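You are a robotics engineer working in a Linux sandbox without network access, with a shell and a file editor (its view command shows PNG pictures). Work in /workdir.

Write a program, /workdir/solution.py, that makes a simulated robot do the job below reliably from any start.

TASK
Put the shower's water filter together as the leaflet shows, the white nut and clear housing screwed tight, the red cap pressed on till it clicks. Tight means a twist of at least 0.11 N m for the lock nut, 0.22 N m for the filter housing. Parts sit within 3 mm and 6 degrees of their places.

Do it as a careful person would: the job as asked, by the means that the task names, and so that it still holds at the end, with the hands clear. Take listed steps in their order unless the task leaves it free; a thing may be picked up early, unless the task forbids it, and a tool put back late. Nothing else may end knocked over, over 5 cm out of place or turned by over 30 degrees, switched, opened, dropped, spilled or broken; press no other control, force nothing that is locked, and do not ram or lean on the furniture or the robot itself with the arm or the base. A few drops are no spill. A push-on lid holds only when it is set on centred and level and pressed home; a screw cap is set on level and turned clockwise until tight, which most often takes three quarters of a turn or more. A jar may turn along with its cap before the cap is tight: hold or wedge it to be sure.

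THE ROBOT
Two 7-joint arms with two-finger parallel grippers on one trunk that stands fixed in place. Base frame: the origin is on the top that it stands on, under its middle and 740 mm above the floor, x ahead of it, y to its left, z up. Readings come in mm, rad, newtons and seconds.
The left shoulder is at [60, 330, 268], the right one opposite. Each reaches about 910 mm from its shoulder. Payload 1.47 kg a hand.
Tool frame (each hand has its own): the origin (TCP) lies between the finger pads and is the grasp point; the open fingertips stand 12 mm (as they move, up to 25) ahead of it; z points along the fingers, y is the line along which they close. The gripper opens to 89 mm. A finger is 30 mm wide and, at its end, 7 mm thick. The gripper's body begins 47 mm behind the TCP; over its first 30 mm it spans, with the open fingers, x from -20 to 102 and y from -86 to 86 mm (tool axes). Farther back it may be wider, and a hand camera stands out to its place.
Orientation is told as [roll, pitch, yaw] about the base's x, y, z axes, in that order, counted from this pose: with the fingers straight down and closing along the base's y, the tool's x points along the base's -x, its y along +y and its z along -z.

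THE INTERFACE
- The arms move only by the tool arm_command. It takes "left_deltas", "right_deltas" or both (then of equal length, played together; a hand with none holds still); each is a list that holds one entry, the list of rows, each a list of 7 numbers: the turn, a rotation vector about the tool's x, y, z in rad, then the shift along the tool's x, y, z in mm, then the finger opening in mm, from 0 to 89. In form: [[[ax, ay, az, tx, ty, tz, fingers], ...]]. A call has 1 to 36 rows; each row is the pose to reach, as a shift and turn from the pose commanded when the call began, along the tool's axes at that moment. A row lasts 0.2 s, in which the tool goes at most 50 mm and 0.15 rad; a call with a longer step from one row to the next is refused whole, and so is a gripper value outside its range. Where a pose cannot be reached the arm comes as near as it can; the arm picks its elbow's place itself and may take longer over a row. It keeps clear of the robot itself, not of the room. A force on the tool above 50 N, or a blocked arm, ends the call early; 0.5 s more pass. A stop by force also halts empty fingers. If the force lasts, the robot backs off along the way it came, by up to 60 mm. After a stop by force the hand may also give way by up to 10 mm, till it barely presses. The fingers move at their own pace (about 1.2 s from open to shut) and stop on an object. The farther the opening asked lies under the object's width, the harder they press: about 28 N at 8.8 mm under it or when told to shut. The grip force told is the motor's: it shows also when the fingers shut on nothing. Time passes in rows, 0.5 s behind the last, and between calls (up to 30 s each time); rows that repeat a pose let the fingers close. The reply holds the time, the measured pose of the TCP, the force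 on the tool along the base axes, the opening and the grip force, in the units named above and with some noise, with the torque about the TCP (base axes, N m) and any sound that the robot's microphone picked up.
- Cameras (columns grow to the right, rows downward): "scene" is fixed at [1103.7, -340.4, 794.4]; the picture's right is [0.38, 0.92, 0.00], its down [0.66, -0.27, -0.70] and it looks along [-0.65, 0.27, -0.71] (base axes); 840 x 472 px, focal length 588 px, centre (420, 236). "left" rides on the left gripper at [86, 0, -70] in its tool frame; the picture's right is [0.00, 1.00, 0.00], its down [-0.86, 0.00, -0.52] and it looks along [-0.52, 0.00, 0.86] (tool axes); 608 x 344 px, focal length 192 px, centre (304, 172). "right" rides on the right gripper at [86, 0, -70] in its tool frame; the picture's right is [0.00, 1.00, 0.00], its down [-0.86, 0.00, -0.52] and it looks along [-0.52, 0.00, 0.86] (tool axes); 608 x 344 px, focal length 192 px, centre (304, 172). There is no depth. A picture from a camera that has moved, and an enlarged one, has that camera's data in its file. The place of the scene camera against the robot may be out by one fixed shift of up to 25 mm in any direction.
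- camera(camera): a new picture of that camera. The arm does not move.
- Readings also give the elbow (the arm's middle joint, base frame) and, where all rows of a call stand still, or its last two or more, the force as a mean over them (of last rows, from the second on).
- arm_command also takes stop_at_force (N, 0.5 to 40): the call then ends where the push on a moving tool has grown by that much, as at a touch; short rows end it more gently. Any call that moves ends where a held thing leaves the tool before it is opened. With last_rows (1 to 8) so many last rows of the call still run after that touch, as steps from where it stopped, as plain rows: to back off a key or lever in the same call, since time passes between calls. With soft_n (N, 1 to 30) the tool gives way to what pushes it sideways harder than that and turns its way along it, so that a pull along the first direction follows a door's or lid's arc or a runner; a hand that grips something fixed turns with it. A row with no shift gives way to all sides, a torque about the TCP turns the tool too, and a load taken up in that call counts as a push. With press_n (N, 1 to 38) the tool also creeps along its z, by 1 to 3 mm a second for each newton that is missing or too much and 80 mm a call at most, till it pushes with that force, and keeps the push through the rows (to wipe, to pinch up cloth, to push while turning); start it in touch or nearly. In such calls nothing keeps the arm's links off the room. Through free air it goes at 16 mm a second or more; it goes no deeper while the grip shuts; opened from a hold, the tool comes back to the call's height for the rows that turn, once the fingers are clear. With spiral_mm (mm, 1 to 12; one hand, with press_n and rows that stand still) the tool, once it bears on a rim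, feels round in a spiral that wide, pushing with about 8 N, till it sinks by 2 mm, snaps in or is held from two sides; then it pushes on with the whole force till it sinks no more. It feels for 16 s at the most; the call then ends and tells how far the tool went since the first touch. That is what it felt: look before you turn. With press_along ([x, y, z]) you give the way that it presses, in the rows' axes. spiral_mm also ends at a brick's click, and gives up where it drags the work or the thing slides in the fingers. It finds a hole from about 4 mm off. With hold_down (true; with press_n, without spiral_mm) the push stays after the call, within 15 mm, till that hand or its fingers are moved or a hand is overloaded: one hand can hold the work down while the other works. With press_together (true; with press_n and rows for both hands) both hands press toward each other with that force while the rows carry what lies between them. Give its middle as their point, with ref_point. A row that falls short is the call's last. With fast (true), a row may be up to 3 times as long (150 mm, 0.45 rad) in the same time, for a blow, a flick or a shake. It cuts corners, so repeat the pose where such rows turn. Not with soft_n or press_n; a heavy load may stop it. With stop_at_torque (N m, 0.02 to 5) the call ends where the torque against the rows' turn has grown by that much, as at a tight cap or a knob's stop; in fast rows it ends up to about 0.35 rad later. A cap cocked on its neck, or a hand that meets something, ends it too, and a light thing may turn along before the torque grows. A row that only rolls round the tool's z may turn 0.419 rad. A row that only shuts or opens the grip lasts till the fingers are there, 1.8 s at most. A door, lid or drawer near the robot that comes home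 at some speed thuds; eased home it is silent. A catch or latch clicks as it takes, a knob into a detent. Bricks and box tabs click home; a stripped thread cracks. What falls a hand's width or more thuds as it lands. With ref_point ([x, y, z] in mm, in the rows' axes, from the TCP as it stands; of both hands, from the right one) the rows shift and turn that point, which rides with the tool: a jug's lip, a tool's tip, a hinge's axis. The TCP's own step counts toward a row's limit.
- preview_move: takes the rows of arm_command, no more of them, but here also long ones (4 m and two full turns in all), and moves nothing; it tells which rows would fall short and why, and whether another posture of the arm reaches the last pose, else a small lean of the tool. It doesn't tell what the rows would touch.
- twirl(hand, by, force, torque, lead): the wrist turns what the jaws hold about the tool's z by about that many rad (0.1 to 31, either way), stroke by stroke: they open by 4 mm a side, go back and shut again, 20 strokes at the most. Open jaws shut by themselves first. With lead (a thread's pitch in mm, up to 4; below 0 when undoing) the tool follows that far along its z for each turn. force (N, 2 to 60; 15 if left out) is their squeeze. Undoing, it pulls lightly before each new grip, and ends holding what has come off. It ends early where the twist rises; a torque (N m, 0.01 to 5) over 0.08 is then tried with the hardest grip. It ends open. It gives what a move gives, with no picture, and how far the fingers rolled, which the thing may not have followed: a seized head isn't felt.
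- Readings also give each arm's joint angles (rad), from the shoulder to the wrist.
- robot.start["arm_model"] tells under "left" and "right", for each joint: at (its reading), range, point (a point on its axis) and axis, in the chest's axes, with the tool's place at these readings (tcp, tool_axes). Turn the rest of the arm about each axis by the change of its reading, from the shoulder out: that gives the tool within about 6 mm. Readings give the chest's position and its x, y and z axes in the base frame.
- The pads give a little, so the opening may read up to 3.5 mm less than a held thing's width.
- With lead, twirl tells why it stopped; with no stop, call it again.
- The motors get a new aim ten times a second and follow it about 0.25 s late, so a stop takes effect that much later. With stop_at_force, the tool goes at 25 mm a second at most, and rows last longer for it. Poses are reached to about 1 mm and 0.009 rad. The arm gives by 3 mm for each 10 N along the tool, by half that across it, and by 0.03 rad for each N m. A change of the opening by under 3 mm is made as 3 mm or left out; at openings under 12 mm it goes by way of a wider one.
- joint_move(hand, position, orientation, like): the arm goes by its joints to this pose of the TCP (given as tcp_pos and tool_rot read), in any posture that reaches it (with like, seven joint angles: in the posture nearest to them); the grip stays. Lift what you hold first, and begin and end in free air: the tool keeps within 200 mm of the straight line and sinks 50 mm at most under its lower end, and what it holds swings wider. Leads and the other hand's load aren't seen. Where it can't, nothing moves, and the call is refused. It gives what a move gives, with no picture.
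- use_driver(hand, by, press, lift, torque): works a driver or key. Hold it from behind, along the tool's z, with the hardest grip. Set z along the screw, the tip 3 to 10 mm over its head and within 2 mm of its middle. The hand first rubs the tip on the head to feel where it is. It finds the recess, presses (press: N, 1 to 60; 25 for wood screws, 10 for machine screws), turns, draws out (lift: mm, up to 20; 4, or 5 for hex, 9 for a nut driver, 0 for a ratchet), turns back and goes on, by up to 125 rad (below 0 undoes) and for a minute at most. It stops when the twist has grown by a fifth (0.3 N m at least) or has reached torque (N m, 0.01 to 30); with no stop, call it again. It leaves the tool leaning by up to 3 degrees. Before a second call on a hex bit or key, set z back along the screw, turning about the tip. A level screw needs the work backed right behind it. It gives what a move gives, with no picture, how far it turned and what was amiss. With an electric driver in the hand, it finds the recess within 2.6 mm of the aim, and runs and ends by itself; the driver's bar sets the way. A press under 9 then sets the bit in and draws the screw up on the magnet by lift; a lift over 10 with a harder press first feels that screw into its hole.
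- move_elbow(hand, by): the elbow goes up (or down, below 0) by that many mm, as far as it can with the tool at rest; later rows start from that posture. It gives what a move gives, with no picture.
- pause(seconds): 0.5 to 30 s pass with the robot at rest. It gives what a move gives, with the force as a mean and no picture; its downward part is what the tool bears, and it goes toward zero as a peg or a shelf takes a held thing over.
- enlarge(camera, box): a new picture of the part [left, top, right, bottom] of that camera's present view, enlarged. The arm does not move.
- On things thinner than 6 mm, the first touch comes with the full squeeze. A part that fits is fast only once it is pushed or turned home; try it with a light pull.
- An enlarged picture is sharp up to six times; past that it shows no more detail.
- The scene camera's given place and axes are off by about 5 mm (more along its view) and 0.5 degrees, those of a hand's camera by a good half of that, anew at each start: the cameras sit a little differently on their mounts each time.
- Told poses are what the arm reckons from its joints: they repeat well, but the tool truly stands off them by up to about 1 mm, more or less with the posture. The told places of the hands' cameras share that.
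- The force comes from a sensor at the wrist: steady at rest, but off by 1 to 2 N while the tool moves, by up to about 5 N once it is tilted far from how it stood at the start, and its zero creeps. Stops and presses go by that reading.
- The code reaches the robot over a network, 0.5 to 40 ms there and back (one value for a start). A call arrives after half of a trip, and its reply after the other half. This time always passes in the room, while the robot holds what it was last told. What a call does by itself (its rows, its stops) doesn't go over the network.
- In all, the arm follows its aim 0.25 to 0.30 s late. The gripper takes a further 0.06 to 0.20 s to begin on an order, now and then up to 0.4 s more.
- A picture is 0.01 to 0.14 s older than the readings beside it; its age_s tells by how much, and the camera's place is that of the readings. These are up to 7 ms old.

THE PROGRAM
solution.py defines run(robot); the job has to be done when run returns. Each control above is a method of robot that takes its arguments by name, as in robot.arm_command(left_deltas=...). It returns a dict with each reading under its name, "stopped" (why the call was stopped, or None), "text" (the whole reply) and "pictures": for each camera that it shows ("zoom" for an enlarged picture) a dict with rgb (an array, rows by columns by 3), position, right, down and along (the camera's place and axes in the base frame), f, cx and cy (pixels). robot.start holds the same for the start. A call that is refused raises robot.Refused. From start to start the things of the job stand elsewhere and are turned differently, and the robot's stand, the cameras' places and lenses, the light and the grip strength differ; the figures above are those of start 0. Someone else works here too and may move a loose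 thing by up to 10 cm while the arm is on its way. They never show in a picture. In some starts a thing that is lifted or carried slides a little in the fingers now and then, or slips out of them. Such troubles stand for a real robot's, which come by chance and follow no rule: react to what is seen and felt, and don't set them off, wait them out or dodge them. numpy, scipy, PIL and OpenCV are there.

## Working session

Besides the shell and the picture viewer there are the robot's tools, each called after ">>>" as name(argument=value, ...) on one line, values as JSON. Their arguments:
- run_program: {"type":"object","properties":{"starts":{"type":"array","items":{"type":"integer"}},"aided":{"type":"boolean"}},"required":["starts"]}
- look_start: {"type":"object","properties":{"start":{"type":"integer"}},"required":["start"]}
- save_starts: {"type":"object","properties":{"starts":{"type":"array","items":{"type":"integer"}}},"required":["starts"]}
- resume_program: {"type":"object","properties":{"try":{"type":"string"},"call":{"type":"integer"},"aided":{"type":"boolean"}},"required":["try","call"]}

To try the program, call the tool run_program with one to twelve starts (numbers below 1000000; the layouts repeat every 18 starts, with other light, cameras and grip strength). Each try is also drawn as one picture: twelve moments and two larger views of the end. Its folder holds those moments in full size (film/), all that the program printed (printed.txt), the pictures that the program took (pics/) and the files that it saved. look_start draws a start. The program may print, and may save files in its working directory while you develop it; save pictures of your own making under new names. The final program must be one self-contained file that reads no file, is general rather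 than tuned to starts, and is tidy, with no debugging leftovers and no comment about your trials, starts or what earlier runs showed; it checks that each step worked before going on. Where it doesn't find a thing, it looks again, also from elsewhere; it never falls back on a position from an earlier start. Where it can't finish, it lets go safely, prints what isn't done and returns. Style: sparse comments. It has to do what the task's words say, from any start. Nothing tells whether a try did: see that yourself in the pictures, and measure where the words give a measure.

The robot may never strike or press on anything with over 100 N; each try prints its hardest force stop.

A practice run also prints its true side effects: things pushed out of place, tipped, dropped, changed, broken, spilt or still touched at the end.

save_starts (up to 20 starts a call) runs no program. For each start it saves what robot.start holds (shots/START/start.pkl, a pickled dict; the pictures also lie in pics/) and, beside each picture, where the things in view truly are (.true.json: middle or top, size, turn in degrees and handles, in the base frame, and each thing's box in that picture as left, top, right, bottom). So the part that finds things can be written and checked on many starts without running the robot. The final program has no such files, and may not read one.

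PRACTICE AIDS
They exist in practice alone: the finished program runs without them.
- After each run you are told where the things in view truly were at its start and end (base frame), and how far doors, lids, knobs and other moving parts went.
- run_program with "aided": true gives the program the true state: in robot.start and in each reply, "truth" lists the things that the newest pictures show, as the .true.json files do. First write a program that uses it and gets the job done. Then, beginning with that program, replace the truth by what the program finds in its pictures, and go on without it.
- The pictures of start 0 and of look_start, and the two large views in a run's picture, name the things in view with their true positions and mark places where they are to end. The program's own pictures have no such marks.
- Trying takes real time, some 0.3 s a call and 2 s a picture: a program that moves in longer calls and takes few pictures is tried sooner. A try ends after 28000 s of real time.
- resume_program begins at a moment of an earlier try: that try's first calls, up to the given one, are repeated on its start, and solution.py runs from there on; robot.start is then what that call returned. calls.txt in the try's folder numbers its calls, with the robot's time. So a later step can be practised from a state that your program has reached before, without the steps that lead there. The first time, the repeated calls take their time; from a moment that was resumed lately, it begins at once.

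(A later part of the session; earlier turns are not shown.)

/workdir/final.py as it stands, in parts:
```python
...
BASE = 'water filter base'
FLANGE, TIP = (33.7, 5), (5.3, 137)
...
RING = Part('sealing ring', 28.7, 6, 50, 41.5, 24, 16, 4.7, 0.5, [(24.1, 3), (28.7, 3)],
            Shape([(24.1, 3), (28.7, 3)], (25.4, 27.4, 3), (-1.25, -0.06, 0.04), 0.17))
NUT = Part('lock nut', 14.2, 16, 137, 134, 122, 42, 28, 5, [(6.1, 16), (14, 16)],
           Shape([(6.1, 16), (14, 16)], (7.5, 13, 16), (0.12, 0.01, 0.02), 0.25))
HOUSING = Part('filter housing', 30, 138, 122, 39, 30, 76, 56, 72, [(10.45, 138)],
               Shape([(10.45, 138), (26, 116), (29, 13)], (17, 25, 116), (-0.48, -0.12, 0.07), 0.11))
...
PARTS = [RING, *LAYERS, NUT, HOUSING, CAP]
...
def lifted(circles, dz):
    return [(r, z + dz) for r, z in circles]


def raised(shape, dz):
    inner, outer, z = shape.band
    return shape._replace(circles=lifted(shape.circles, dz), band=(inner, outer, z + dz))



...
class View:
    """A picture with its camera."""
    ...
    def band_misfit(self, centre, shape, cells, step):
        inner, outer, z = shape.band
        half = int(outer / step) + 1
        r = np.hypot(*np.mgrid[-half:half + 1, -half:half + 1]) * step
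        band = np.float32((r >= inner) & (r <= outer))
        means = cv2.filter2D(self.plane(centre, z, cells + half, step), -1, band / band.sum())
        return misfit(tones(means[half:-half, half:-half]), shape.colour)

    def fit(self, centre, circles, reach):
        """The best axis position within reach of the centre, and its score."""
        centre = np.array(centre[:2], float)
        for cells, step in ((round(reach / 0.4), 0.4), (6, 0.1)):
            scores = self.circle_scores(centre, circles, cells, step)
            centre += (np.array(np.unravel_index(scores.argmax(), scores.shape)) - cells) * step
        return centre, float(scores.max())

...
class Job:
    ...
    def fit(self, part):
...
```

```bash
cd /workdir; cat > dev/views.py <<'E'
import sys,re,glob,pickle; sys.path.insert(0,'/workdir')
from final import *
def mk(v):
    w=View.__new__(View); w.rgb=cv2.imdecode(v['jpg'],1); w.place=v['place']; w.axes=v['axes']; w.f=v['f']; w.centre=v['centre']; w.white=v['white']; w.size=np.array(w.rgb.shape[1::-1]); return w
def load(d):
    V={v['pic']:v for v in pickle.load(open(d+'/V.pkl','rb'))}; st=[]; cur=None; out=[]; last=None
    for l in open(d+'/log.txt'):
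        m=re.match(r' *[\d.]+ #\d+ ( *)(\S+) ?(.*)',l)
        if not m: continue
        dep,w,rest=len(m.group(1)),m.group(2),m.group(3)
        if w=='fit' and dep==0: cur=[p for p in PARTS if p.name==rest.strip()][0]
        if w in('glance','calibrate','pick','sits','measure_axis','measure_hold','survey'): ctx=w
        if w=='<-' and rest.startswith('approach'): ctx='pick'
        if w=='<-' and rest.startswith('stand_by'): ctx='calibrate'
        if w=='.' and rest.startswith('pic '):
            n=int(rest.split()[1]); last=None
            if n in V: last=dict(V[n],ctx=ctx,part=cur,truth={},run=d); out.append(last)
        if w=='truth' and last:
            name=rest.split(' [')[0]; last['truth'][name]=list(map(float,re.findall(r'-?\d+\.?\d*',rest)))
    return out
def runs(*pats): return sorted(sum((glob.glob(f'/workdir/runs/{p}*') for p in pats),[]))
E
cat > dev/t8.py <<'E'
from views import *
from collections import defaultdict
S=defaultdict(list)
for d in runs('021','025'):
    if d.endswith('025_start6'): continue
    for v in load(d):
        if v['ctx'] not in('sits','measure_axis'): continue
        p=v['part']; w=mk(v); z=p.seat if p is RING else p.rest
        t=v['truth'].get(p.name); on=bool(t) and abs(t[3]-z)<4 and v['ctx']=='sits'
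        ax=np.array((t if on else v['truth'].get(BASE) or list(v['point']))[:2])
        sh=raised(p.shape,z)
        xy,s=w.fit(ax,lifted(p.edges,z),4); xy2,s2=w.fit(ax,sh.circles,4)
        S[p.name,on].append((s,s2,w.band_misfit(xy,sh,0,0.5)[0,0],w.fit(ax,sh.circles+[FLANGE],4)[1], *( [w.fit(ax,lifted(p.edges,z+dz),6)[1]-s for dz in (8,18)])))
for k,a in sorted(S.items()):
    a=np.array(a); print(k[0][:6],k[1],len(a),' | '.join(f'{lo:.2f}..{hi:.2f}' for lo,hi in zip(a.min(0),a.max(0))))
E
cd dev; python3 t8.py; cd ..; python3 - <<'E'
import sys; sys.path.insert(0,'dev')
from views import *
V=[v for v in load('runs/025_start5') if v['ctx']=='sits']+[v for v in load('runs/025_start5') if v['ctx']=='measure_hold' and v['part'] in (RING,NUT,HOUSING)]
ims=[cv2.resize(mk(v).rgb,(456,258)) for v in V]
cv2.imwrite('/tmp/m.png',np.vstack([np.hstack(ims[k:k+3]) for k in range(0,12,3)])[...,::-1])
E
```

```text
black  False 13 0.25..0.34 | 0.24..0.34 | 7.47..9.22 | 0.22..0.30 | -0.08..0.00 | -0.20..-0.10
black  True 11 0.53..0.61 | 0.49..0.57 | 0.15..0.55 | 0.37..0.48 | -0.14..-0.08 | -0.26..-0.17
dust c False 8 0.33..0.52 | 0.33..0.52 | 6.65..9.41 | 0.23..0.29 | -0.11..-0.00 | -0.20..-0.03
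dust c True 8 0.64..0.72 | 0.64..0.72 | 0.17..0.62 | 0.35..0.44 | -0.08..-0.01 | -0.26..-0.18
filter False 9 0.02..0.35 | 0.07..0.22 | 0.02..2.18 | 0.10..0.21 | -0.05..0.30 | -0.08..0.11
filter True 8 0.62..0.74 | 0.31..0.38 | 0.10..0.22 | 0.28..0.35 | -0.20..-0.06 | -0.35..-0.22
gold c False 11 0.38..0.49 | 0.33..0.46 | 4.72..5.61 | 0.30..0.41 | -0.05..0.02 | -0.15..-0.04
gold c True 11 0.47..0.58 | 0.41..0.53 | 0.16..1.01 | 0.45..0.56 | -0.15..-0.06 | -0.15..-0.07
lock n False 11 0.20..0.30 | 0.20..0.30 | 1.99..3.35 | 0.19..0.28 | -0.09..0.09 | -0.15..0.36
lock n True 11 0.61..0.73 | 0.61..0.73 | 0.00..0.59 | 0.48..0.56 | -0.16..0.06 | -0.38..-0.18
orange False 11 0.25..0.36 | 0.24..0.33 | 2.54..6.73 | 0.24..0.29 | -0.09..0.00 | -0.13..-0.04
orange True 11 0.44..0.54 | 0.38..0.51 | 0.01..0.86 | 0.41..0.48 | -0.12..-0.01 | -0.12..-0.01
sealin False 13 0.26..0.49 | 0.26..0.49 | 0.68..8.75 | 0.29..0.46 | -0.04..0.12 | -0.07..0.06
sealin True 10 0.53..0.65 | 0.53..0.65 | 0.55..2.18 | 0.51..0.64 | -0.05..0.12 | -0.17..0.01
sedime False 11 0.37..0.42 | 0.30..0.36 | 3.55..8.05 | 0.27..0.35 | -0.14..-0.09 | -0.21..-0.11
sedime True 11 0.51..0.60 | 0.51..0.58 | 0.00..0.52 | 0.42..0.47 | -0.11..-0.03 | -0.21..-0.13
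steel  False 11 0.13..0.27 | 0.14..0.27 | 0.09..0.86 | 0.20..0.29 | -0.03..0.05 | 0.02..0.08
steel  True 11 0.56..0.65 | 0.46..0.64 | 0.02..0.68 | 0.52..0.63 | -0.18..-0.02 | -0.16..0.01
```

View /tmp/m.png

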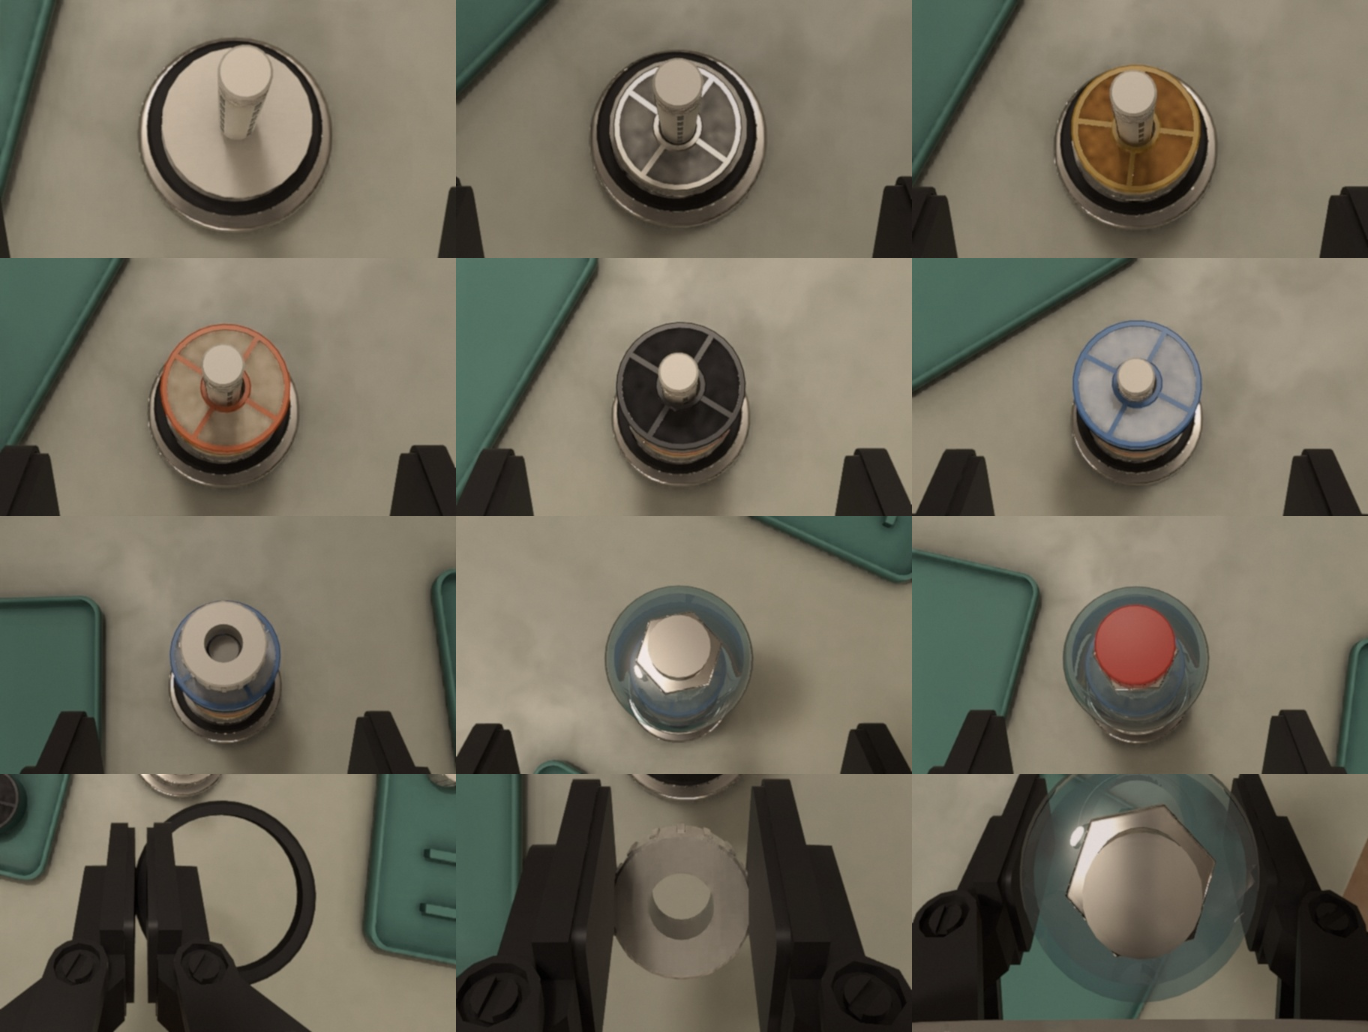

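```bash
cd /workdir; wc -l src/*.py; cat src/a_head.py src/b_view.py
```

```text
  128 src/a_head.py
  177 src/b_view.py
  133 src/c_model.py
  201 src/d_rig.py
  500 src/e_job.py
 1139 total
"""Puts the shower filter together: ring, five layers, lock nut, housing, cap.

Units are mm, rad, N and N m, in the robot's base frame. Every part is round, so it
is found by matching its circles and its colour in pictures flattened onto level planes.
"""
from collections import namedtuple
from copy import copy

import cv2
import numpy as np
from scipy.optimize import least_squares
from scipy.spatial.transform import Rotation

HANDS = ('right', 'left')
UP = np.array([0.0, 0.0, 1.0])
TOOL_AT_ZERO = np.diag([-1.0, 1.0, -1.0])

# circles: (radius, height over the foot). band: (inner radius, outer radius, height) of a
# patch whose colour is (lightness, red - green, blue - green), in logs against the table.
# least: the lowest score that counts as seen.
Shape = namedtuple('Shape', 'circles band colour least')
# Heights of the foot: mouth where it meets what it goes onto, rest where it is let go, seat
# when finished. depth: the fingers' ends over the foot. edges: circles for close measuring.
Part = namedtuple('Part', 'name radius height mouth rest seat opening width depth edges shape')
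# Twists: seated ends the light turning, aim is tried for under the push, tight must be reached.
Thread = namedtuple('Thread', 'pitch grip_z opening push seated aim tight')
Stance = namedtuple('Stance', 'cost hand azimuth side')
Spot = namedtuple('Spot', 'xy doubt')


def layer(name, height, seat, colour):
    shape = Shape([(6.4, height), (21.05, height)], (8.5, 20.5, height), colour, 0.17)
    edges = [(r, height) for r in (6.4, 19.45, 21.05)]
    return Part(name, 21.05, height, 137, seat, seat, 54, 41.5, 2.7 if height < 15 else 6, edges, shape)


BASE = 'water filter base'
FLANGE, TIP = (33.7, 5), (5.3, 137)
BASE_SHAPE = Shape([FLANGE, (28.4, 23), (23.6, 41.6), TIP], (10, 22, 41.6), (0.05, 0.02, 0.02), 0.11)
RING = Part('sealing ring', 28.7, 6, 50, 41.5, 24, 16, 4.7, 0.5, [(24.1, 3), (28.7, 3)],
            Shape([(24.1, 3), (28.7, 3)], (25.4, 27.4, 3), (-1.25, -0.06, 0.04), 0.17))
NUT = Part('lock nut', 14.2, 16, 137, 134, 122, 42, 28, 5, [(6.1, 16), (14, 16)],
           Shape([(6.1, 16), (14, 16)], (7.5, 13, 16), (0.12, 0.01, 0.02), 0.25))
HOUSING = Part('filter housing', 30, 138, 122, 39, 30, 76, 56, 72, [(10.45, 138)],
               Shape([(10.45, 138), (26, 116), (29, 13)], (17, 25, 116), (-0.48, -0.12, 0.07), 0.11))
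CAP = Part('dust cap', 13.4, 16, 168, 156, 155, 42, 26.6, 5, [(13.15, 16)],
           Shape([(13.15, 16)], (0, 12, 16), (-0.55, 0.75, -0.03), 0.2))
LAYERS = [layer('steel strainer', 10, 42, (-0.2, 0.0, 0.04)),
          layer('gold cartridge', 20, 52, (-0.42, 0.25, -0.5)),
          layer('orange cartridge', 20, 72, (-0.06, 0.16, -0.07)),
          layer('black cartridge', 20, 92, (-1.14, -0.02, 0.06)),
          layer('sediment pad', 10, 112, (-0.04, -0.07, 0.16))]
PARTS = [RING, *LAYERS, NUT, HOUSING, CAP]
THREADS = {NUT.name: Thread(2, 156, 42, 19, 0.05, 0.17, 0.125),
           HOUSING.name: Thread(3, 135, 70, 28, 0.08, 0.31, 0.25)}

# At this lean the tube passes the palm, and the hand's camera looks straight down.
LEAN = 0.7
HIGH = 390
TABLE_MIDDLE = np.array([470.0, 0.0])
TRAY_FLOOR, TRAY_RIM, RACK_TOP = 4, 13, 11

# The leaflet is a tent: half its width, its front and back foot, and its ridge.
TENT_HALF, TENT_FOOT, TENT_RIDGE, TENT_TOP = 210, 96.5, 52, 265
# Its drawings: across, share of the way up, colour.
DRAWINGS = [(-152, 0.47, (-0.75, 0.55, -0.3)), (-51, 0.48, (-1.2, 0.0, 0.05)),
            (50, 0.47, (-0.7, -0.35, 0.4)), (151, 0.77, (-0.7, 0.25, -0.5)),
            (-49, 0.19, (-0.95, 0.75, 0.0)), (152, 0.16, (-0.85, 0.8, 0.0)),
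            (50, 0.19, (-0.3, -0.08, 0.06)), (-152, 0.67, (-0.65, 0.0, 0.02))]
PAPER = (0.05, 0.04, -0.02)


class Failed(Exception):
    """The job cannot go on."""


class Retry(Exception):
    """This attempt at a part went wrong; another may work."""


def rotation(rpy):
    return Rotation.from_euler('xyz', rpy).as_matrix() @ TOOL_AT_ZERO


def turned(vector):
    return Rotation.from_rotvec(vector).as_matrix()


def heading(azimuth):
    return np.array([np.cos(azimuth), np.sin(azimuth), 0.0])


def leaning(azimuth, tilt):
    """Tool axes with the camera toward the azimuth and the fingers leaning that way."""
    x = np.cos(tilt) * heading(azimuth) + np.sin(tilt) * UP
    z = np.sin(tilt) * heading(azimuth) - np.cos(tilt) * UP
    return np.stack([x, np.cross(z, x), z], 1)


def wrap(angle):
    return (angle + np.pi) % (2 * np.pi) - np.pi


def lifted(circles, dz):
    return [(r, z + dz) for r, z in circles]


def raised(shape, dz):
    inner, outer, z = shape.band
    return shape._replace(circles=lifted(shape.circles, dz), band=(inner, outer, z + dz))



def stack_shape(done):
    """The base with these parts on it."""
    if len(done) < 2:
        return BASE_SHAPE
    shape = raised(done[-1].shape, done[-1].seat)
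    return shape._replace(circles=shape.circles + [FLANGE], least=0.11)


def stack_top(done):
    """The highest circles on the filter's axis."""
    if done and done[-1].seat + done[-1].height > TIP[1]:
        return lifted(done[-1].edges, done[-1].seat)
    return [TIP]


def tones(logs):
    return np.stack([logs.mean(-1), logs[..., 0] - logs[..., 1], logs[..., 2] - logs[..., 1]], -1)


def misfit(seen, colour):
    """Squared colour distance; about 1 is still the same colour."""
    slack = 0.09 + 0.3 * np.hypot(colour[1], colour[2])
    return (((seen - np.float32(colour)) / np.float32([0.45, slack, slack])) ** 2).sum(-1)


class View:
    """A picture with its camera."""

    def __init__(self, picture, white=None):
        self.rgb = picture['rgb']
        self.place = np.array(picture['position'], float)
        self.axes = np.array([picture['right'], picture['down'], picture['along']], float).T
        self.f = picture['f']
        self.centre = np.array([picture['cx'], picture['cy']], float)
        self.size = np.array(self.rgb.shape[1::-1])
        self.white = self.table_colour() if white is None else white

    def pixels(self, points):
        local = (np.asarray(points, float) - self.place) @ self.axes
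        return self.centre + self.f * local[..., :2] / np.maximum(local[..., 2:], 1)

    def on_plane(self, pixels, z):
        flat = (np.asarray(pixels, float) - self.centre) / self.f
        rays = self.axes[:, 2] + flat @ self.axes[:, :2].T
        return self.place + rays * (z - self.place[2]) / np.minimum(rays[..., 2:], -1e-3)

    def shows(self, points, border=0):
        pixels = self.pixels(points)
        return ((pixels > border) & (pixels < self.size - border)).all(-1)

    def table_colour(self):
        pixels = np.mgrid[2:self.size[0]:4, 2:self.size[1]:4].reshape(2, -1).T
        x, y, _ = self.on_plane(pixels, 0).T
        logs = np.log(self.rgb[pixels[:, 1], pixels[:, 0]] + 12.0)
        pale = np.ptp(logs, axis=1) < 0.4
        near = pale & (x > 50) & (x < 800) & (abs(y) < 400)
        logs = logs[near if near.sum() > 100 else pale]
        return np.median(logs[logs.mean(1) >= np.percentile(logs.mean(1), 30)], 0)

    def grid(self, centre, z, cells, step):
        ticks = np.arange(-cells, cells + 1) * step
        x, y = np.meshgrid(centre[0] + ticks, centre[1] + ticks, indexing='ij')
        return np.stack([x, y, np.full_like(x, z)], -1)

    def plane(self, centre, z, cells, step):
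        """Log colours on a level square, rows along x and columns along y."""
        pixels = (self.pixels(self.grid(centre, z, cells, step)) - 0.5).astype(np.float32)
        scale = step * self.f / np.linalg.norm([centre[0], centre[1], z] - self.place)
        image = cv2.GaussianBlur(self.rgb.astype(np.float32), (0, 0), max(0.8, 0.6 * scale))
        image = cv2.remap(image, pixels[..., 0], pixels[..., 1], cv2.INTER_LINEAR,
                          borderMode=cv2.BORDER_REPLICATE)
        return np.log(image + 12) - np.float32(self.white)

    def circle_scores(self, centre, circles, cells, step, samples=60):
        """For each axis position on a square, how well edges run along all the circles."""
        total = np.zeros((2 * cells + 1,) * 2, np.float32)
        for z in {z for _, z in circles}:
            radii = [r for r, height in circles if height == z]
            middle = cells + int(max(radii) / step) + 3
            logs = self.plane(centre, z, middle, step)
            gx, gy = (cv2.Sobel(logs, -1, a, 1 - a, scale=1 / 8 / step) for a in (0, 1))
            xx, xy, yy = (np.einsum('ijk,ijk->ij', a, b) / 3 for a, b in ((gx, gx), (gx, gy), (gy, gy)))
            weight = 1 / np.sqrt(xx + yy + 0.03 ** 2) / (np.sqrt(xx + yy) + 0.15)
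            even, odd = (xx - yy) * weight, 2 * xy * weight
            for r in radii:
                score = np.zeros_like(total)
                for a in (np.arange(samples) + 0.3) * 2 * np.pi / samples:
                    i, j = (middle + round(r * f(a) / step) for f in (np.cos, np.sin))
                    window = np.s_[i - cells:i + cells + 1, j - cells:j + cells + 1]
                    score += float(np.cos(2 * a)) * even[window] + float(np.sin(2 * a)) * odd[window]
                total += np.log(np.maximum(score / samples, 0) + 0.05)
        return np.exp(total / len(circles)) - 0.05

    def band_misfit(self, centre, shape, cells, step):
        inner, outer, z = shape.band
        half = int(outer / step) + 1
        r = np.hypot(*np.mgrid[-half:half + 1, -half:half + 1]) * step
        band = np.float32((r >= inner) & (r <= outer))
        means = cv2.filter2D(self.plane(centre, z, cells + half, step), -1, band / band.sum())
        return misfit(tones(means[half:-half, half:-half]), shape.colour)

    def fit(self, centre, circles, reach):
        """The best axis position within reach of the centre, and its score."""
        centre = np.array(centre[:2], float)
        for cells, step in ((round(reach / 0.4), 0.4), (6, 0.1)):
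            scores = self.circle_scores(centre, circles, cells, step)
            centre += (np.array(np.unravel_index(scores.argmax(), scores.shape)) - cells) * step
        return centre, float(scores.max())

    def has_colour(self, centre, shape):
        return self.band_misfit(centre, shape, 0, 0.5)[0, 0] < 3

    def find(self, shapes, centre, reach, hidden=None):
        """Position and score of those named shapes that show within reach of the centre."""
        step = 1.0 if reach < 300 else 1.4
        cells = round(reach / step)
        spots = self.grid(centre, 0, cells, step)
        maps = {}
        for name, shape in shapes.items():
            score = self.circle_scores(centre, shape.circles, cells, step, 40)
            score -= 0.06 * np.minimum(self.band_misfit(centre, shape, cells, step), 8)
            faces = spots + UP * shape.band[2]
            score[~self.shows(faces, 4)] = -1
            if hidden is not None:
                score[self.within(faces, hidden)] = -1
            maps[name] = score
        found = {}
        while maps:
            name = max(maps, key=lambda key: maps[key].max())
            score = maps.pop(name)
            if score.max() < shapes[name].least:
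                continue
            xy = spots[np.unravel_index(score.argmax(), score.shape)][:2]
            found[name] = xy, float(score.max())
            face = self.pixels(np.r_[xy, shapes[name].band[2]])
            for other, score in maps.items():
                for point, gap in ((xy, 22), (self.on_plane(face, shapes[other].circles[0][1])[:2], 10)):
                    score[np.linalg.norm(spots[..., :2] - point, axis=-1) < gap] = -1
        return found

    def within(self, points, corners):
        """Which points lie inside the outline that the corners have in the picture."""
        mask = np.zeros(self.rgb.shape[:2], np.uint8)
        outline = np.clip(self.pixels(corners), -2e4, 2e4).astype(np.int32)
        cv2.fillConvexPoly(mask, cv2.convexHull(outline), 1)
        column, row = np.clip(self.pixels(points), 0, self.size - 1).astype(int).transpose(2, 0, 1)
        return mask[row, column] > 0

    def trays(self, centre, reach):
        """Outlines of the teal trays' rims."""
        step = 1.0 if reach < 300 else 2.0
        cells = round(reach / step)
        light, red, blue = tones(self.plane(centre, TRAY_RIM, cells, step)).transpose(2, 0, 1)
        spots = self.grid(centre, TRAY_RIM, cells, step)
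        teal = (red < -0.2) & (blue < -0.5 * red - 0.04) & (blue > -0.2) & (light > -1.3)
        teal = cv2.morphologyEx(np.uint8(teal & self.shows(spots)), cv2.MORPH_OPEN, np.ones((3, 3)))
        outlines = []
        for contour in cv2.findContours(teal, cv2.RETR_EXTERNAL, cv2.CHAIN_APPROX_SIMPLE)[0]:
            if cv2.contourArea(contour) * step ** 2 > 2500:
                hull = cv2.approxPolyDP(cv2.convexHull(contour), 1.0, True)[:, 0]
                outlines.append(spots[hull[:, 1], hull[:, 0], :2])
        return outlines

    def leaflet(self, centre, reach, step=6.0):
        """Position, yaw and score of the leaflet, from the drawings on its face."""
        cells, pad = round(reach / step), int(240 / step)
        marks = [(u, v, colour, 1 / len(DRAWINGS)) for u, v, colour in DRAWINGS]
        marks += [(u, v, PAPER, 1 / 36) for u in (-190, -108, -92, 0, 100, 190) for v in (0.22, 0.45, 0.72)]
        likeness = {}
        for v, colour in {mark[1:3] for mark in marks}:
            like = np.exp(-0.5 * misfit(tones(self.plane(centre, v * TENT_TOP, cells + pad, step)), colour))
            like *= self.shows(self.grid(centre, v * TENT_TOP, cells + pad, step))
            likeness[v, colour] = cv2.dilate(like, np.ones((3, 3))) * 0.5 + like * 0.5
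        best = (None, None, 0)
        for yaw in np.arange(0, 2 * np.pi, 0.04):
            score = 0
            for u, v, colour, weight in marks:
                back = v * (TENT_FOOT + TENT_RIDGE) - TENT_FOOT
                i, j, _ = pad + np.round((u * heading(yaw) + back * heading(yaw + np.pi / 2)) / step).astype(int)
                score = score + weight * likeness[v, colour][i:i + 2 * cells + 1, j:j + 2 * cells + 1]
            if score.max() > best[2]:
                cell = np.array(np.unravel_index(score.argmax(), score.shape))
                best = (centre[:2] + (cell - cells) * step, yaw, float(score.max()))
        return best


def tent_corners(spot, yaw):
    section = ((-TENT_FOOT, 0), (TENT_FOOT, 0), (TENT_RIDGE, TENT_TOP))
    return np.array([np.r_[spot, z] + u * heading(yaw) + v * heading(yaw + np.pi / 2)
                     for u in (-TENT_HALF, TENT_HALF) for v, z in section])
```

```bash
cd /workdir; cat src/c_model.py src/d_rig.py
```

```text
class Kinematics:
    """One arm's joints, for judging where it can reach."""

    REST = np.array([0, 0, 0, 2.2, 0, 0.6, 0])
    WEIGHTS = np.array([1, 0.5, 1, 0.5, 0.7, 0.5, 0.35])

    def __init__(self, start, hand):
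        model = start['arm_model'][hand]
        origin, chest = np.array(start['chest position']), np.array(start['chest axes'])
        self.at, self.limits = np.array(model['at']), np.array(model['range'])
        self.points = origin + np.array(model['point']) @ chest
        self.axes = np.array(model['axis']) @ chest
        self.axes /= np.linalg.norm(self.axes, axis=1)[:, None]
        self.tcp = origin + np.array(model['tcp']) @ chest
        self.tool = Rotation.from_matrix((np.array(model['tool_axes']) @ chest).T).as_matrix()
        self.shoulder = self.points[0, :2]

    def bearing(self, point):
        dx, dy = point[:2] - self.shoulder
        return np.arctan2(dy, dx)

    def forward(self, joints):
        turns = turned(self.axes * (joints - self.at)[:, None])
        frame, shift = np.eye(3), np.zeros(3)
        points, axes = np.zeros((7, 3)), np.zeros((7, 3))
        for i in range(7):
            points[i], axes[i] = frame @ self.points[i] + shift, frame @ self.axes[i]
            frame = frame @ turns[i]
            shift = points[i] - frame @ self.points[i]
        return frame @ self.tcp + shift, frame @ self.tool, points, axes

    def solve(self, pose):
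        """Joint angles for a pose and how awkward they are, or None and infinity."""
        goal, tool = pose[:3], leaning(*pose[3:])
        rest = self.REST + np.eye(7)[0] * self.bearing(goal)
        joints = rest + np.eye(7)[6] * wrap(self.bearing(goal) - pose[3])
        low, high = self.limits.T
        for k in range(45):
            tcp, now, points, axes = self.forward(joints)
            error = np.r_[(goal - tcp) / 200, Rotation.from_matrix(tool @ now.T).as_rotvec()]
            if np.linalg.norm(error) < 4e-3:
                slack = np.minimum(joints - low, high - joints)
                return joints, np.sum(((joints - rest) * self.WEIGHTS) ** 2) + 3 * np.exp(-slack / 0.12).sum()
            jacobian = np.vstack([np.cross(axes, tcp - points).T / 200, axes.T])
            inverse = jacobian.T @ np.linalg.inv(jacobian @ jacobian.T + 2e-3 * np.eye(6))
            change = inverse @ error
            if k < 12:
                change += 0.3 * (np.eye(7) - inverse @ jacobian) @ (rest - joints)
            joints = np.clip(joints + change * min(1, 0.4 / abs(change).max()), low + 0.03, high - 0.03)
        return None, np.inf

    def forearm(self, joints):
        elbow, wrist = self.forward(joints)[2][3:5]
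        return np.array([np.r_[wrist + share * (elbow - wrist), 55] for share in (0.2, 0.4, 0.7, 1)])


def fingertip(opening):
    """How far the fingertips stand ahead of the TCP."""
    return np.interp(opening, [0, 14, 28, 42, 50, 60, 75, 89], [24.3, 24.8, 24.8, 23.6, 22.7, 20.6, 17, 12])


def grip_offset(part, azimuth, side):
    """From a part's foot to the TCP that holds it. The ring is taken by its wall."""
    tip = fingertip(part.width)
    ahead = tip * np.sin(LEAN) - 15 * np.cos(LEAN) + 0.5
    above = tip * np.cos(LEAN) + 15 * np.sin(LEAN) + part.depth
    return above * UP - ahead * heading(azimuth) + side * 26.4 * heading(azimuth + np.pi / 2)


def hand_balls(pose, opening):
    """Balls (x, y, z, radius) that cover the fingers, hand, camera and wrist."""
    tip, half = fingertip(opening), opening / 2
    balls = [(x, half + 3.5, tip - back, 3.5) for x in (-12, -4, 4, 12) for back in (3, 10)]
    balls += [(x, half + 7, tip - back, 7) for x in (-9, 0, 9) for back in (20, 34)]
    balls += [(0, half + 16, tip - 52, 16), (0, half + 20, -62, 22), (0, 30, -70, 24), (0, 14, -105, 42)]
    balls += [(x, -y, z, r) for x, y, z, r in balls]
    balls += [(0, 0, -70, 24), (-36, 0, -105, 28), (50, 0, -75, 18), (82, 0, -72, 28), (0, 0, -150, 48), (0, 0, -200, 48)]
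    balls += [(76 * np.cos(a), 76 * np.sin(a), -247, 58) for a in np.arange(8) * np.pi / 4]
    balls = np.array(balls)
    balls[:, :3] = pose[:3] + balls[:, :3] @ leaning(*pose[3:]).T
    return balls


def outside(points, outline):
    """Distance outside a convex outline; below zero inside it."""
    sides = np.roll(outline, -1, 0) - outline
    normals = sides[:, ::-1] * [1, -1] / np.linalg.norm(sides, axis=1)[:, None]
    normals *= np.sign(((outline - outline.mean(0)) * normals).sum(1))[:, None]
    return ((points[..., None, :2] - outline) * normals).sum(-1).max(-1)


class Table:
    """What is known to stand on the table."""

    def __init__(self, shoulders):
        self.spots, self.trays, self.tent, self.tallest = {}, [], None, 150
        self.posts = [(xy, 62, 340) for xy in shoulders] + [(np.mean(shoulders, 0), 48, 900)]

    def floor(self, xy):
        return TRAY_FLOOR if any(outside(xy, tray) < -8 for tray in self.trays) else 0

    def tent_gap(self, balls):
        if self.tent is None:
            return np.inf
        spot, yaw = self.tent
        u, v = ((balls[:, :2] - spot) @ heading(yaw + turn)[:2] for turn in (0, np.pi / 2))
        z = balls[:, 2]
        faces = [((sign * v - TENT_FOOT) * TENT_TOP + z * run) / np.hypot(TENT_TOP, run)
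                 for sign, run in ((-1, TENT_FOOT + TENT_RIDGE), (1, TENT_FOOT - TENT_RIDGE))]
        section = np.maximum(np.max(faces + [z - TENT_TOP], 0), 0)
        return (np.hypot(section, np.maximum(abs(u) - TENT_HALF, 0)) - balls[:, 3]).min()

    def crowding(self, balls, ignore):
        """A cost that is near zero in the open, and 3 or more where the balls may touch something."""
        def gap(across, top):
            return (np.hypot(np.maximum(across, 0), np.maximum(balls[:, 2] - top, 0)) - balls[:, 3]).min()

        def post(xy, radius, top):
            return gap(np.linalg.norm(balls[:, :2] - xy, axis=1) - radius, top)

        gaps = [(self.tent_gap(balls) - 30, 15)] + [(post(*p) - 5, 10) for p in self.posts]
        sizes = {part.name: (part.radius, part.height + RACK_TOP) for part in PARTS}
        for name, spot in self.spots.items():
            if name != ignore:
                radius, top = sizes.get(name, (35, 140))
                tall = top > 100
                gaps.append((post(spot.xy, radius + tall * spot.doubt, top) - 1 - 7 * tall, 2 + 8 * tall))
        for tray in self.trays:
            out = outside(balls, tray)
            gaps.append((gap(np.maximum(out, -7 - out), TRAY_RIM), 1.5))
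        return sum(3 * np.exp(-room / scale) if room > 0 else 3 - 5 * room / scale for room, scale in gaps)


class Rig:
    """The arms and cameras. A pose is (x, y, z, azimuth, tilt)."""

    def __init__(self, robot):
        self.robot, self.reading = robot, robot.start
        self.arms = {hand: Kinematics(robot.start, hand) for hand in HANDS}
        self.table = Table([arm.shoulder for arm in self.arms.values()])
        self.first = {camera: View(picture) for camera, picture in robot.start['pictures'].items()}
        self.mounts = {hand: (self.tool(hand).T @ (self.first[hand].place - self.tcp(hand)),
                              self.tool(hand).T @ self.first[hand].axes) for hand in HANDS}
        self.mount_error = {}
        self.opening = dict.fromkeys(HANDS, 89)
        self.held = None
        self.heard = []

    def read(self, hand, key):
        return np.array(self.reading[f'{hand}_{key}'], float)

    def tcp(self, hand):
        return self.read(hand, 'tcp_pos')

    def tool(self, hand):
        return rotation(self.read(hand, 'tool_rot'))

    def pose(self, hand):
        x, y, z = self.tool(hand).T
        return np.r_[self.tcp(hand), np.arctan2(y[0], -y[1]), np.arctan2(x[2], -z[2])]

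    def note(self, hand, reply):
        self.reading = reply
        if reply.get('heard'):
            self.heard.append(str(reply['heard']))
        if self.held and self.read(hand, 'gripper_width') < 0.45 * self.held.width:
            name, self.held = self.held.name, None
            raise Retry(f'the {name} slipped out of the fingers')
        return bool(reply['stopped'])

    def command(self, hand, rows, **options):
        """Plays rows; tells whether they were stopped."""
        rows = np.array(rows, float).tolist()
        self.opening[hand] = rows[-1][6]
        return self.note(hand, self.robot.arm_command(**{f'{hand}_deltas': [rows]}, **options))

    def grip(self, hand, opening):
        self.command(hand, [[0] * 6 + [opening]])

    def between(self, hand, poses, step, turn=0.13):
        """Poses from the present one through the given ones, a step or a turn apart."""
        last, path = self.pose(hand), []
        for pose in poses:
            count = max(np.linalg.norm((pose - last)[:3]) / step, np.linalg.norm((pose - last)[3:]) / turn)
            count = int(np.ceil(count - 0.05))
            path += [last + (pose - last) * k / count for k in range(1, count + 1)]
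            last = pose
        return path or [last]

    def rows(self, hand, path, opening):
        tcp, tool = self.tcp(hand), self.tool(hand)
        rows, last = [], np.zeros(3)
        for pose in path:
            turn = Rotation.from_matrix(tool.T @ leaning(*pose[3:])).as_rotvec()
            if np.linalg.norm(turn - last) > np.pi:
                turn *= 1 - 2 * np.pi / np.linalg.norm(turn)
            rows.append([*turn, *(tool.T @ (pose[:3] - tcp)), opening])
            last = turn
        return rows

    def unwound(self, hand, poses):
        """The same poses with their azimuths counted on from the present one."""
        poses = np.array(poses, float)
        now = self.pose(hand)[3]
        poses[:, 3] += now + wrap(poses[0, 3] - now) - poses[0, 3]
        return poses

    def move(self, hand, *poses, opening=None, step=42, touch=None):
        """Goes straight through the poses; tells whether a force stopped it."""
        path = self.between(hand, self.unwound(hand, poses), step)
        if step > 10 and len(path) > 1:
            path.insert(-1, 0.2 * path[-2] + 0.8 * path[-1])
        options = {'stop_at_force': touch} if touch else {}
        opening = self.opening[hand] if opening is None else opening
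        size = 36 if np.ptp(np.array(path)[:, 3]) < 5.5 else 24
        return any(self.command(hand, self.rows(hand, path[k:k + size], opening), **options)
                   for k in range(0, len(path), size))

    def settle(self, hand, pose):
        for _ in range(3):
            if np.linalg.norm(self.tcp(hand)[:2] - pose[:2]) < 0.45:
                return
            self.move(hand, pose)

    def can_follow(self, hand, poses):
        path = self.between(hand, self.unwound(hand, poses), 400, 0.6)
        rows = np.array(self.rows(hand, path, self.opening[hand])).tolist()
        return 'short' not in self.robot.preview_move(**{f'{hand}_deltas': [rows]})['text']

    def hanging(self):
        return self.held.depth if self.held else 0

    def cruise(self):
        return self.table.tallest + 55 + self.hanging()

    def clears_leaflet(self, hand, poses):
        for pose in self.between(hand, poses, 30, 0.2):
            load = np.r_[pose[:2], pose[2] - self.hanging() - 10, 35]
            if self.table.tent_gap(np.vstack([hand_balls(pose, 89), load])) < 30:
                return False
        return True

    def travel(self, hand, goal, then=(), opening=None, by_joints=True):
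        """Goes over everything to the goal, in a posture that also reaches the poses after it.

        Tells whether it got there."""
        now = self.pose(hand)
        turn = wrap(goal[3] - now[3])
        for level in (self.cruise(), HIGH - 40 + self.hanging()):
            for spin in (turn, turn - np.copysign(2 * np.pi, turn))[:1 + (abs(turn) > 1)]:
                onward = [np.r_[pose[:3], now[3] + spin, pose[4]] for pose in (goal, *then)]
                way = [np.r_[pose[:2], max(pose[2], level), pose[3:]] for pose in (now, onward[0])] + onward[:1]
                if self.clears_leaflet(hand, way[:2]) and self.can_follow(hand, way + onward[1:]):
                    return self.arrive(hand, way, opening)
        if not by_joints or not self.swing(hand, goal):
            return False
        return self.can_follow(hand, [goal, *then]) and self.arrive(hand, [goal], opening)

    def arrive(self, hand, way, opening):
        if opening not in (None, self.opening[hand]) and way[0][2] > self.tcp(hand)[2] + 20:
            self.move(hand, way[0])
            way = way[:1] * 2 + way[1:]
        self.move(hand, *way, opening=opening)
        miss = self.pose(hand) - way[-1]
        return np.linalg.norm(miss[:3]) < 6 and abs(wrap(miss[3:])).max() < 0.05

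    def inward(self, hand, pose, level):
        """That pose at a given height, drawn toward the shoulder as far as reach demands."""
        arm = self.arms[hand]
        for back in (0, 40, 80, 140, 200):
            high = np.r_[pose[:2], level, pose[3:]]
            high[:3] -= back * heading(arm.bearing(pose))
            joints, awkward = arm.solve(high)
            if joints is not None and joints[3] > 1.0:
                break
        return high, joints

    def swing(self, hand, goal):
        """Changes posture by a joint move, high over the leaflet, to end above the goal."""
        level = HIGH + self.hanging()
        high, joints = self.inward(hand, goal, level)
        if joints is None:
            return False
        now = self.pose(hand)
        if now[2] < level - 10:
            self.move(hand, np.r_[now[:2], max(now[2], self.cruise()), now[3:]], self.inward(hand, now, level)[0])
        orientation = Rotation.from_matrix(leaning(*high[3:]) @ TOOL_AT_ZERO).as_euler('xyz')
        try:
            reply = self.robot.joint_move(hand=hand, position=high[:3].tolist(),
                                          orientation=orientation.tolist(), like=joints.tolist())
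        except self.robot.Refused:
            return False
        return not self.note(hand, reply)

    def parking(self, hand):
        x, y = self.arms[hand].shoulder
        return np.array([x + 220, y + np.copysign(200, y), HIGH])

    def park(self, hand):
        place = self.parking(hand)
        if np.linalg.norm(self.tcp(hand) - place) > 30:
            self.travel(hand, np.r_[place, self.arms[hand].bearing(place), LEAN if self.held else 0])

    def park_both(self):
        """From the start poses: both hands go up, then out to their sides."""
        paths = {}
        for hand in HANDS:
            now = self.pose(hand)
            paths[hand] = self.between(hand, [np.r_[now[:2], HIGH, now[3:]], np.r_[self.parking(hand), now[3:]]], 42)
        count = max(map(len, paths.values()))
        rows = {f'{hand}_deltas': [np.array(self.rows(hand, path + path[-1:] * (count - len(path)), 89)).tolist()]
                for hand, path in paths.items()}
        self.reading = self.robot.arm_command(**rows)

    def corrected(self, view, tool, error):
        view.place = view.place + tool @ error[:3]
        view.axes = turned(tool @ error[3:]) @ view.axes
        return view

    def look(self, camera, point, radius):
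        """An enlarged picture of what lies within the radius of a point."""
        whole = copy(self.first[camera])
        if camera in HANDS:
            tool = self.tool(camera)
            whole.place = self.tcp(camera) + tool @ self.mounts[camera][0]
            whole.axes = tool @ self.mounts[camera][1]
        half = radius * whole.f / max((point - whole.place) @ whole.axes[:, 2], 50)
        half = np.minimum(max(half, 12) * whole.size / whole.size[1], whole.size / 2)
        middle = np.clip(whole.pixels(point), half, whole.size - half)
        box = np.round(np.r_[middle - half, middle + half]).astype(int).tolist()
        view = View(self.robot.enlarge(camera=camera, box=box)['pictures']['zoom'], whole.white)
        return self.corrected(view, tool, self.mount_error[camera]) if camera in self.mount_error else view
```

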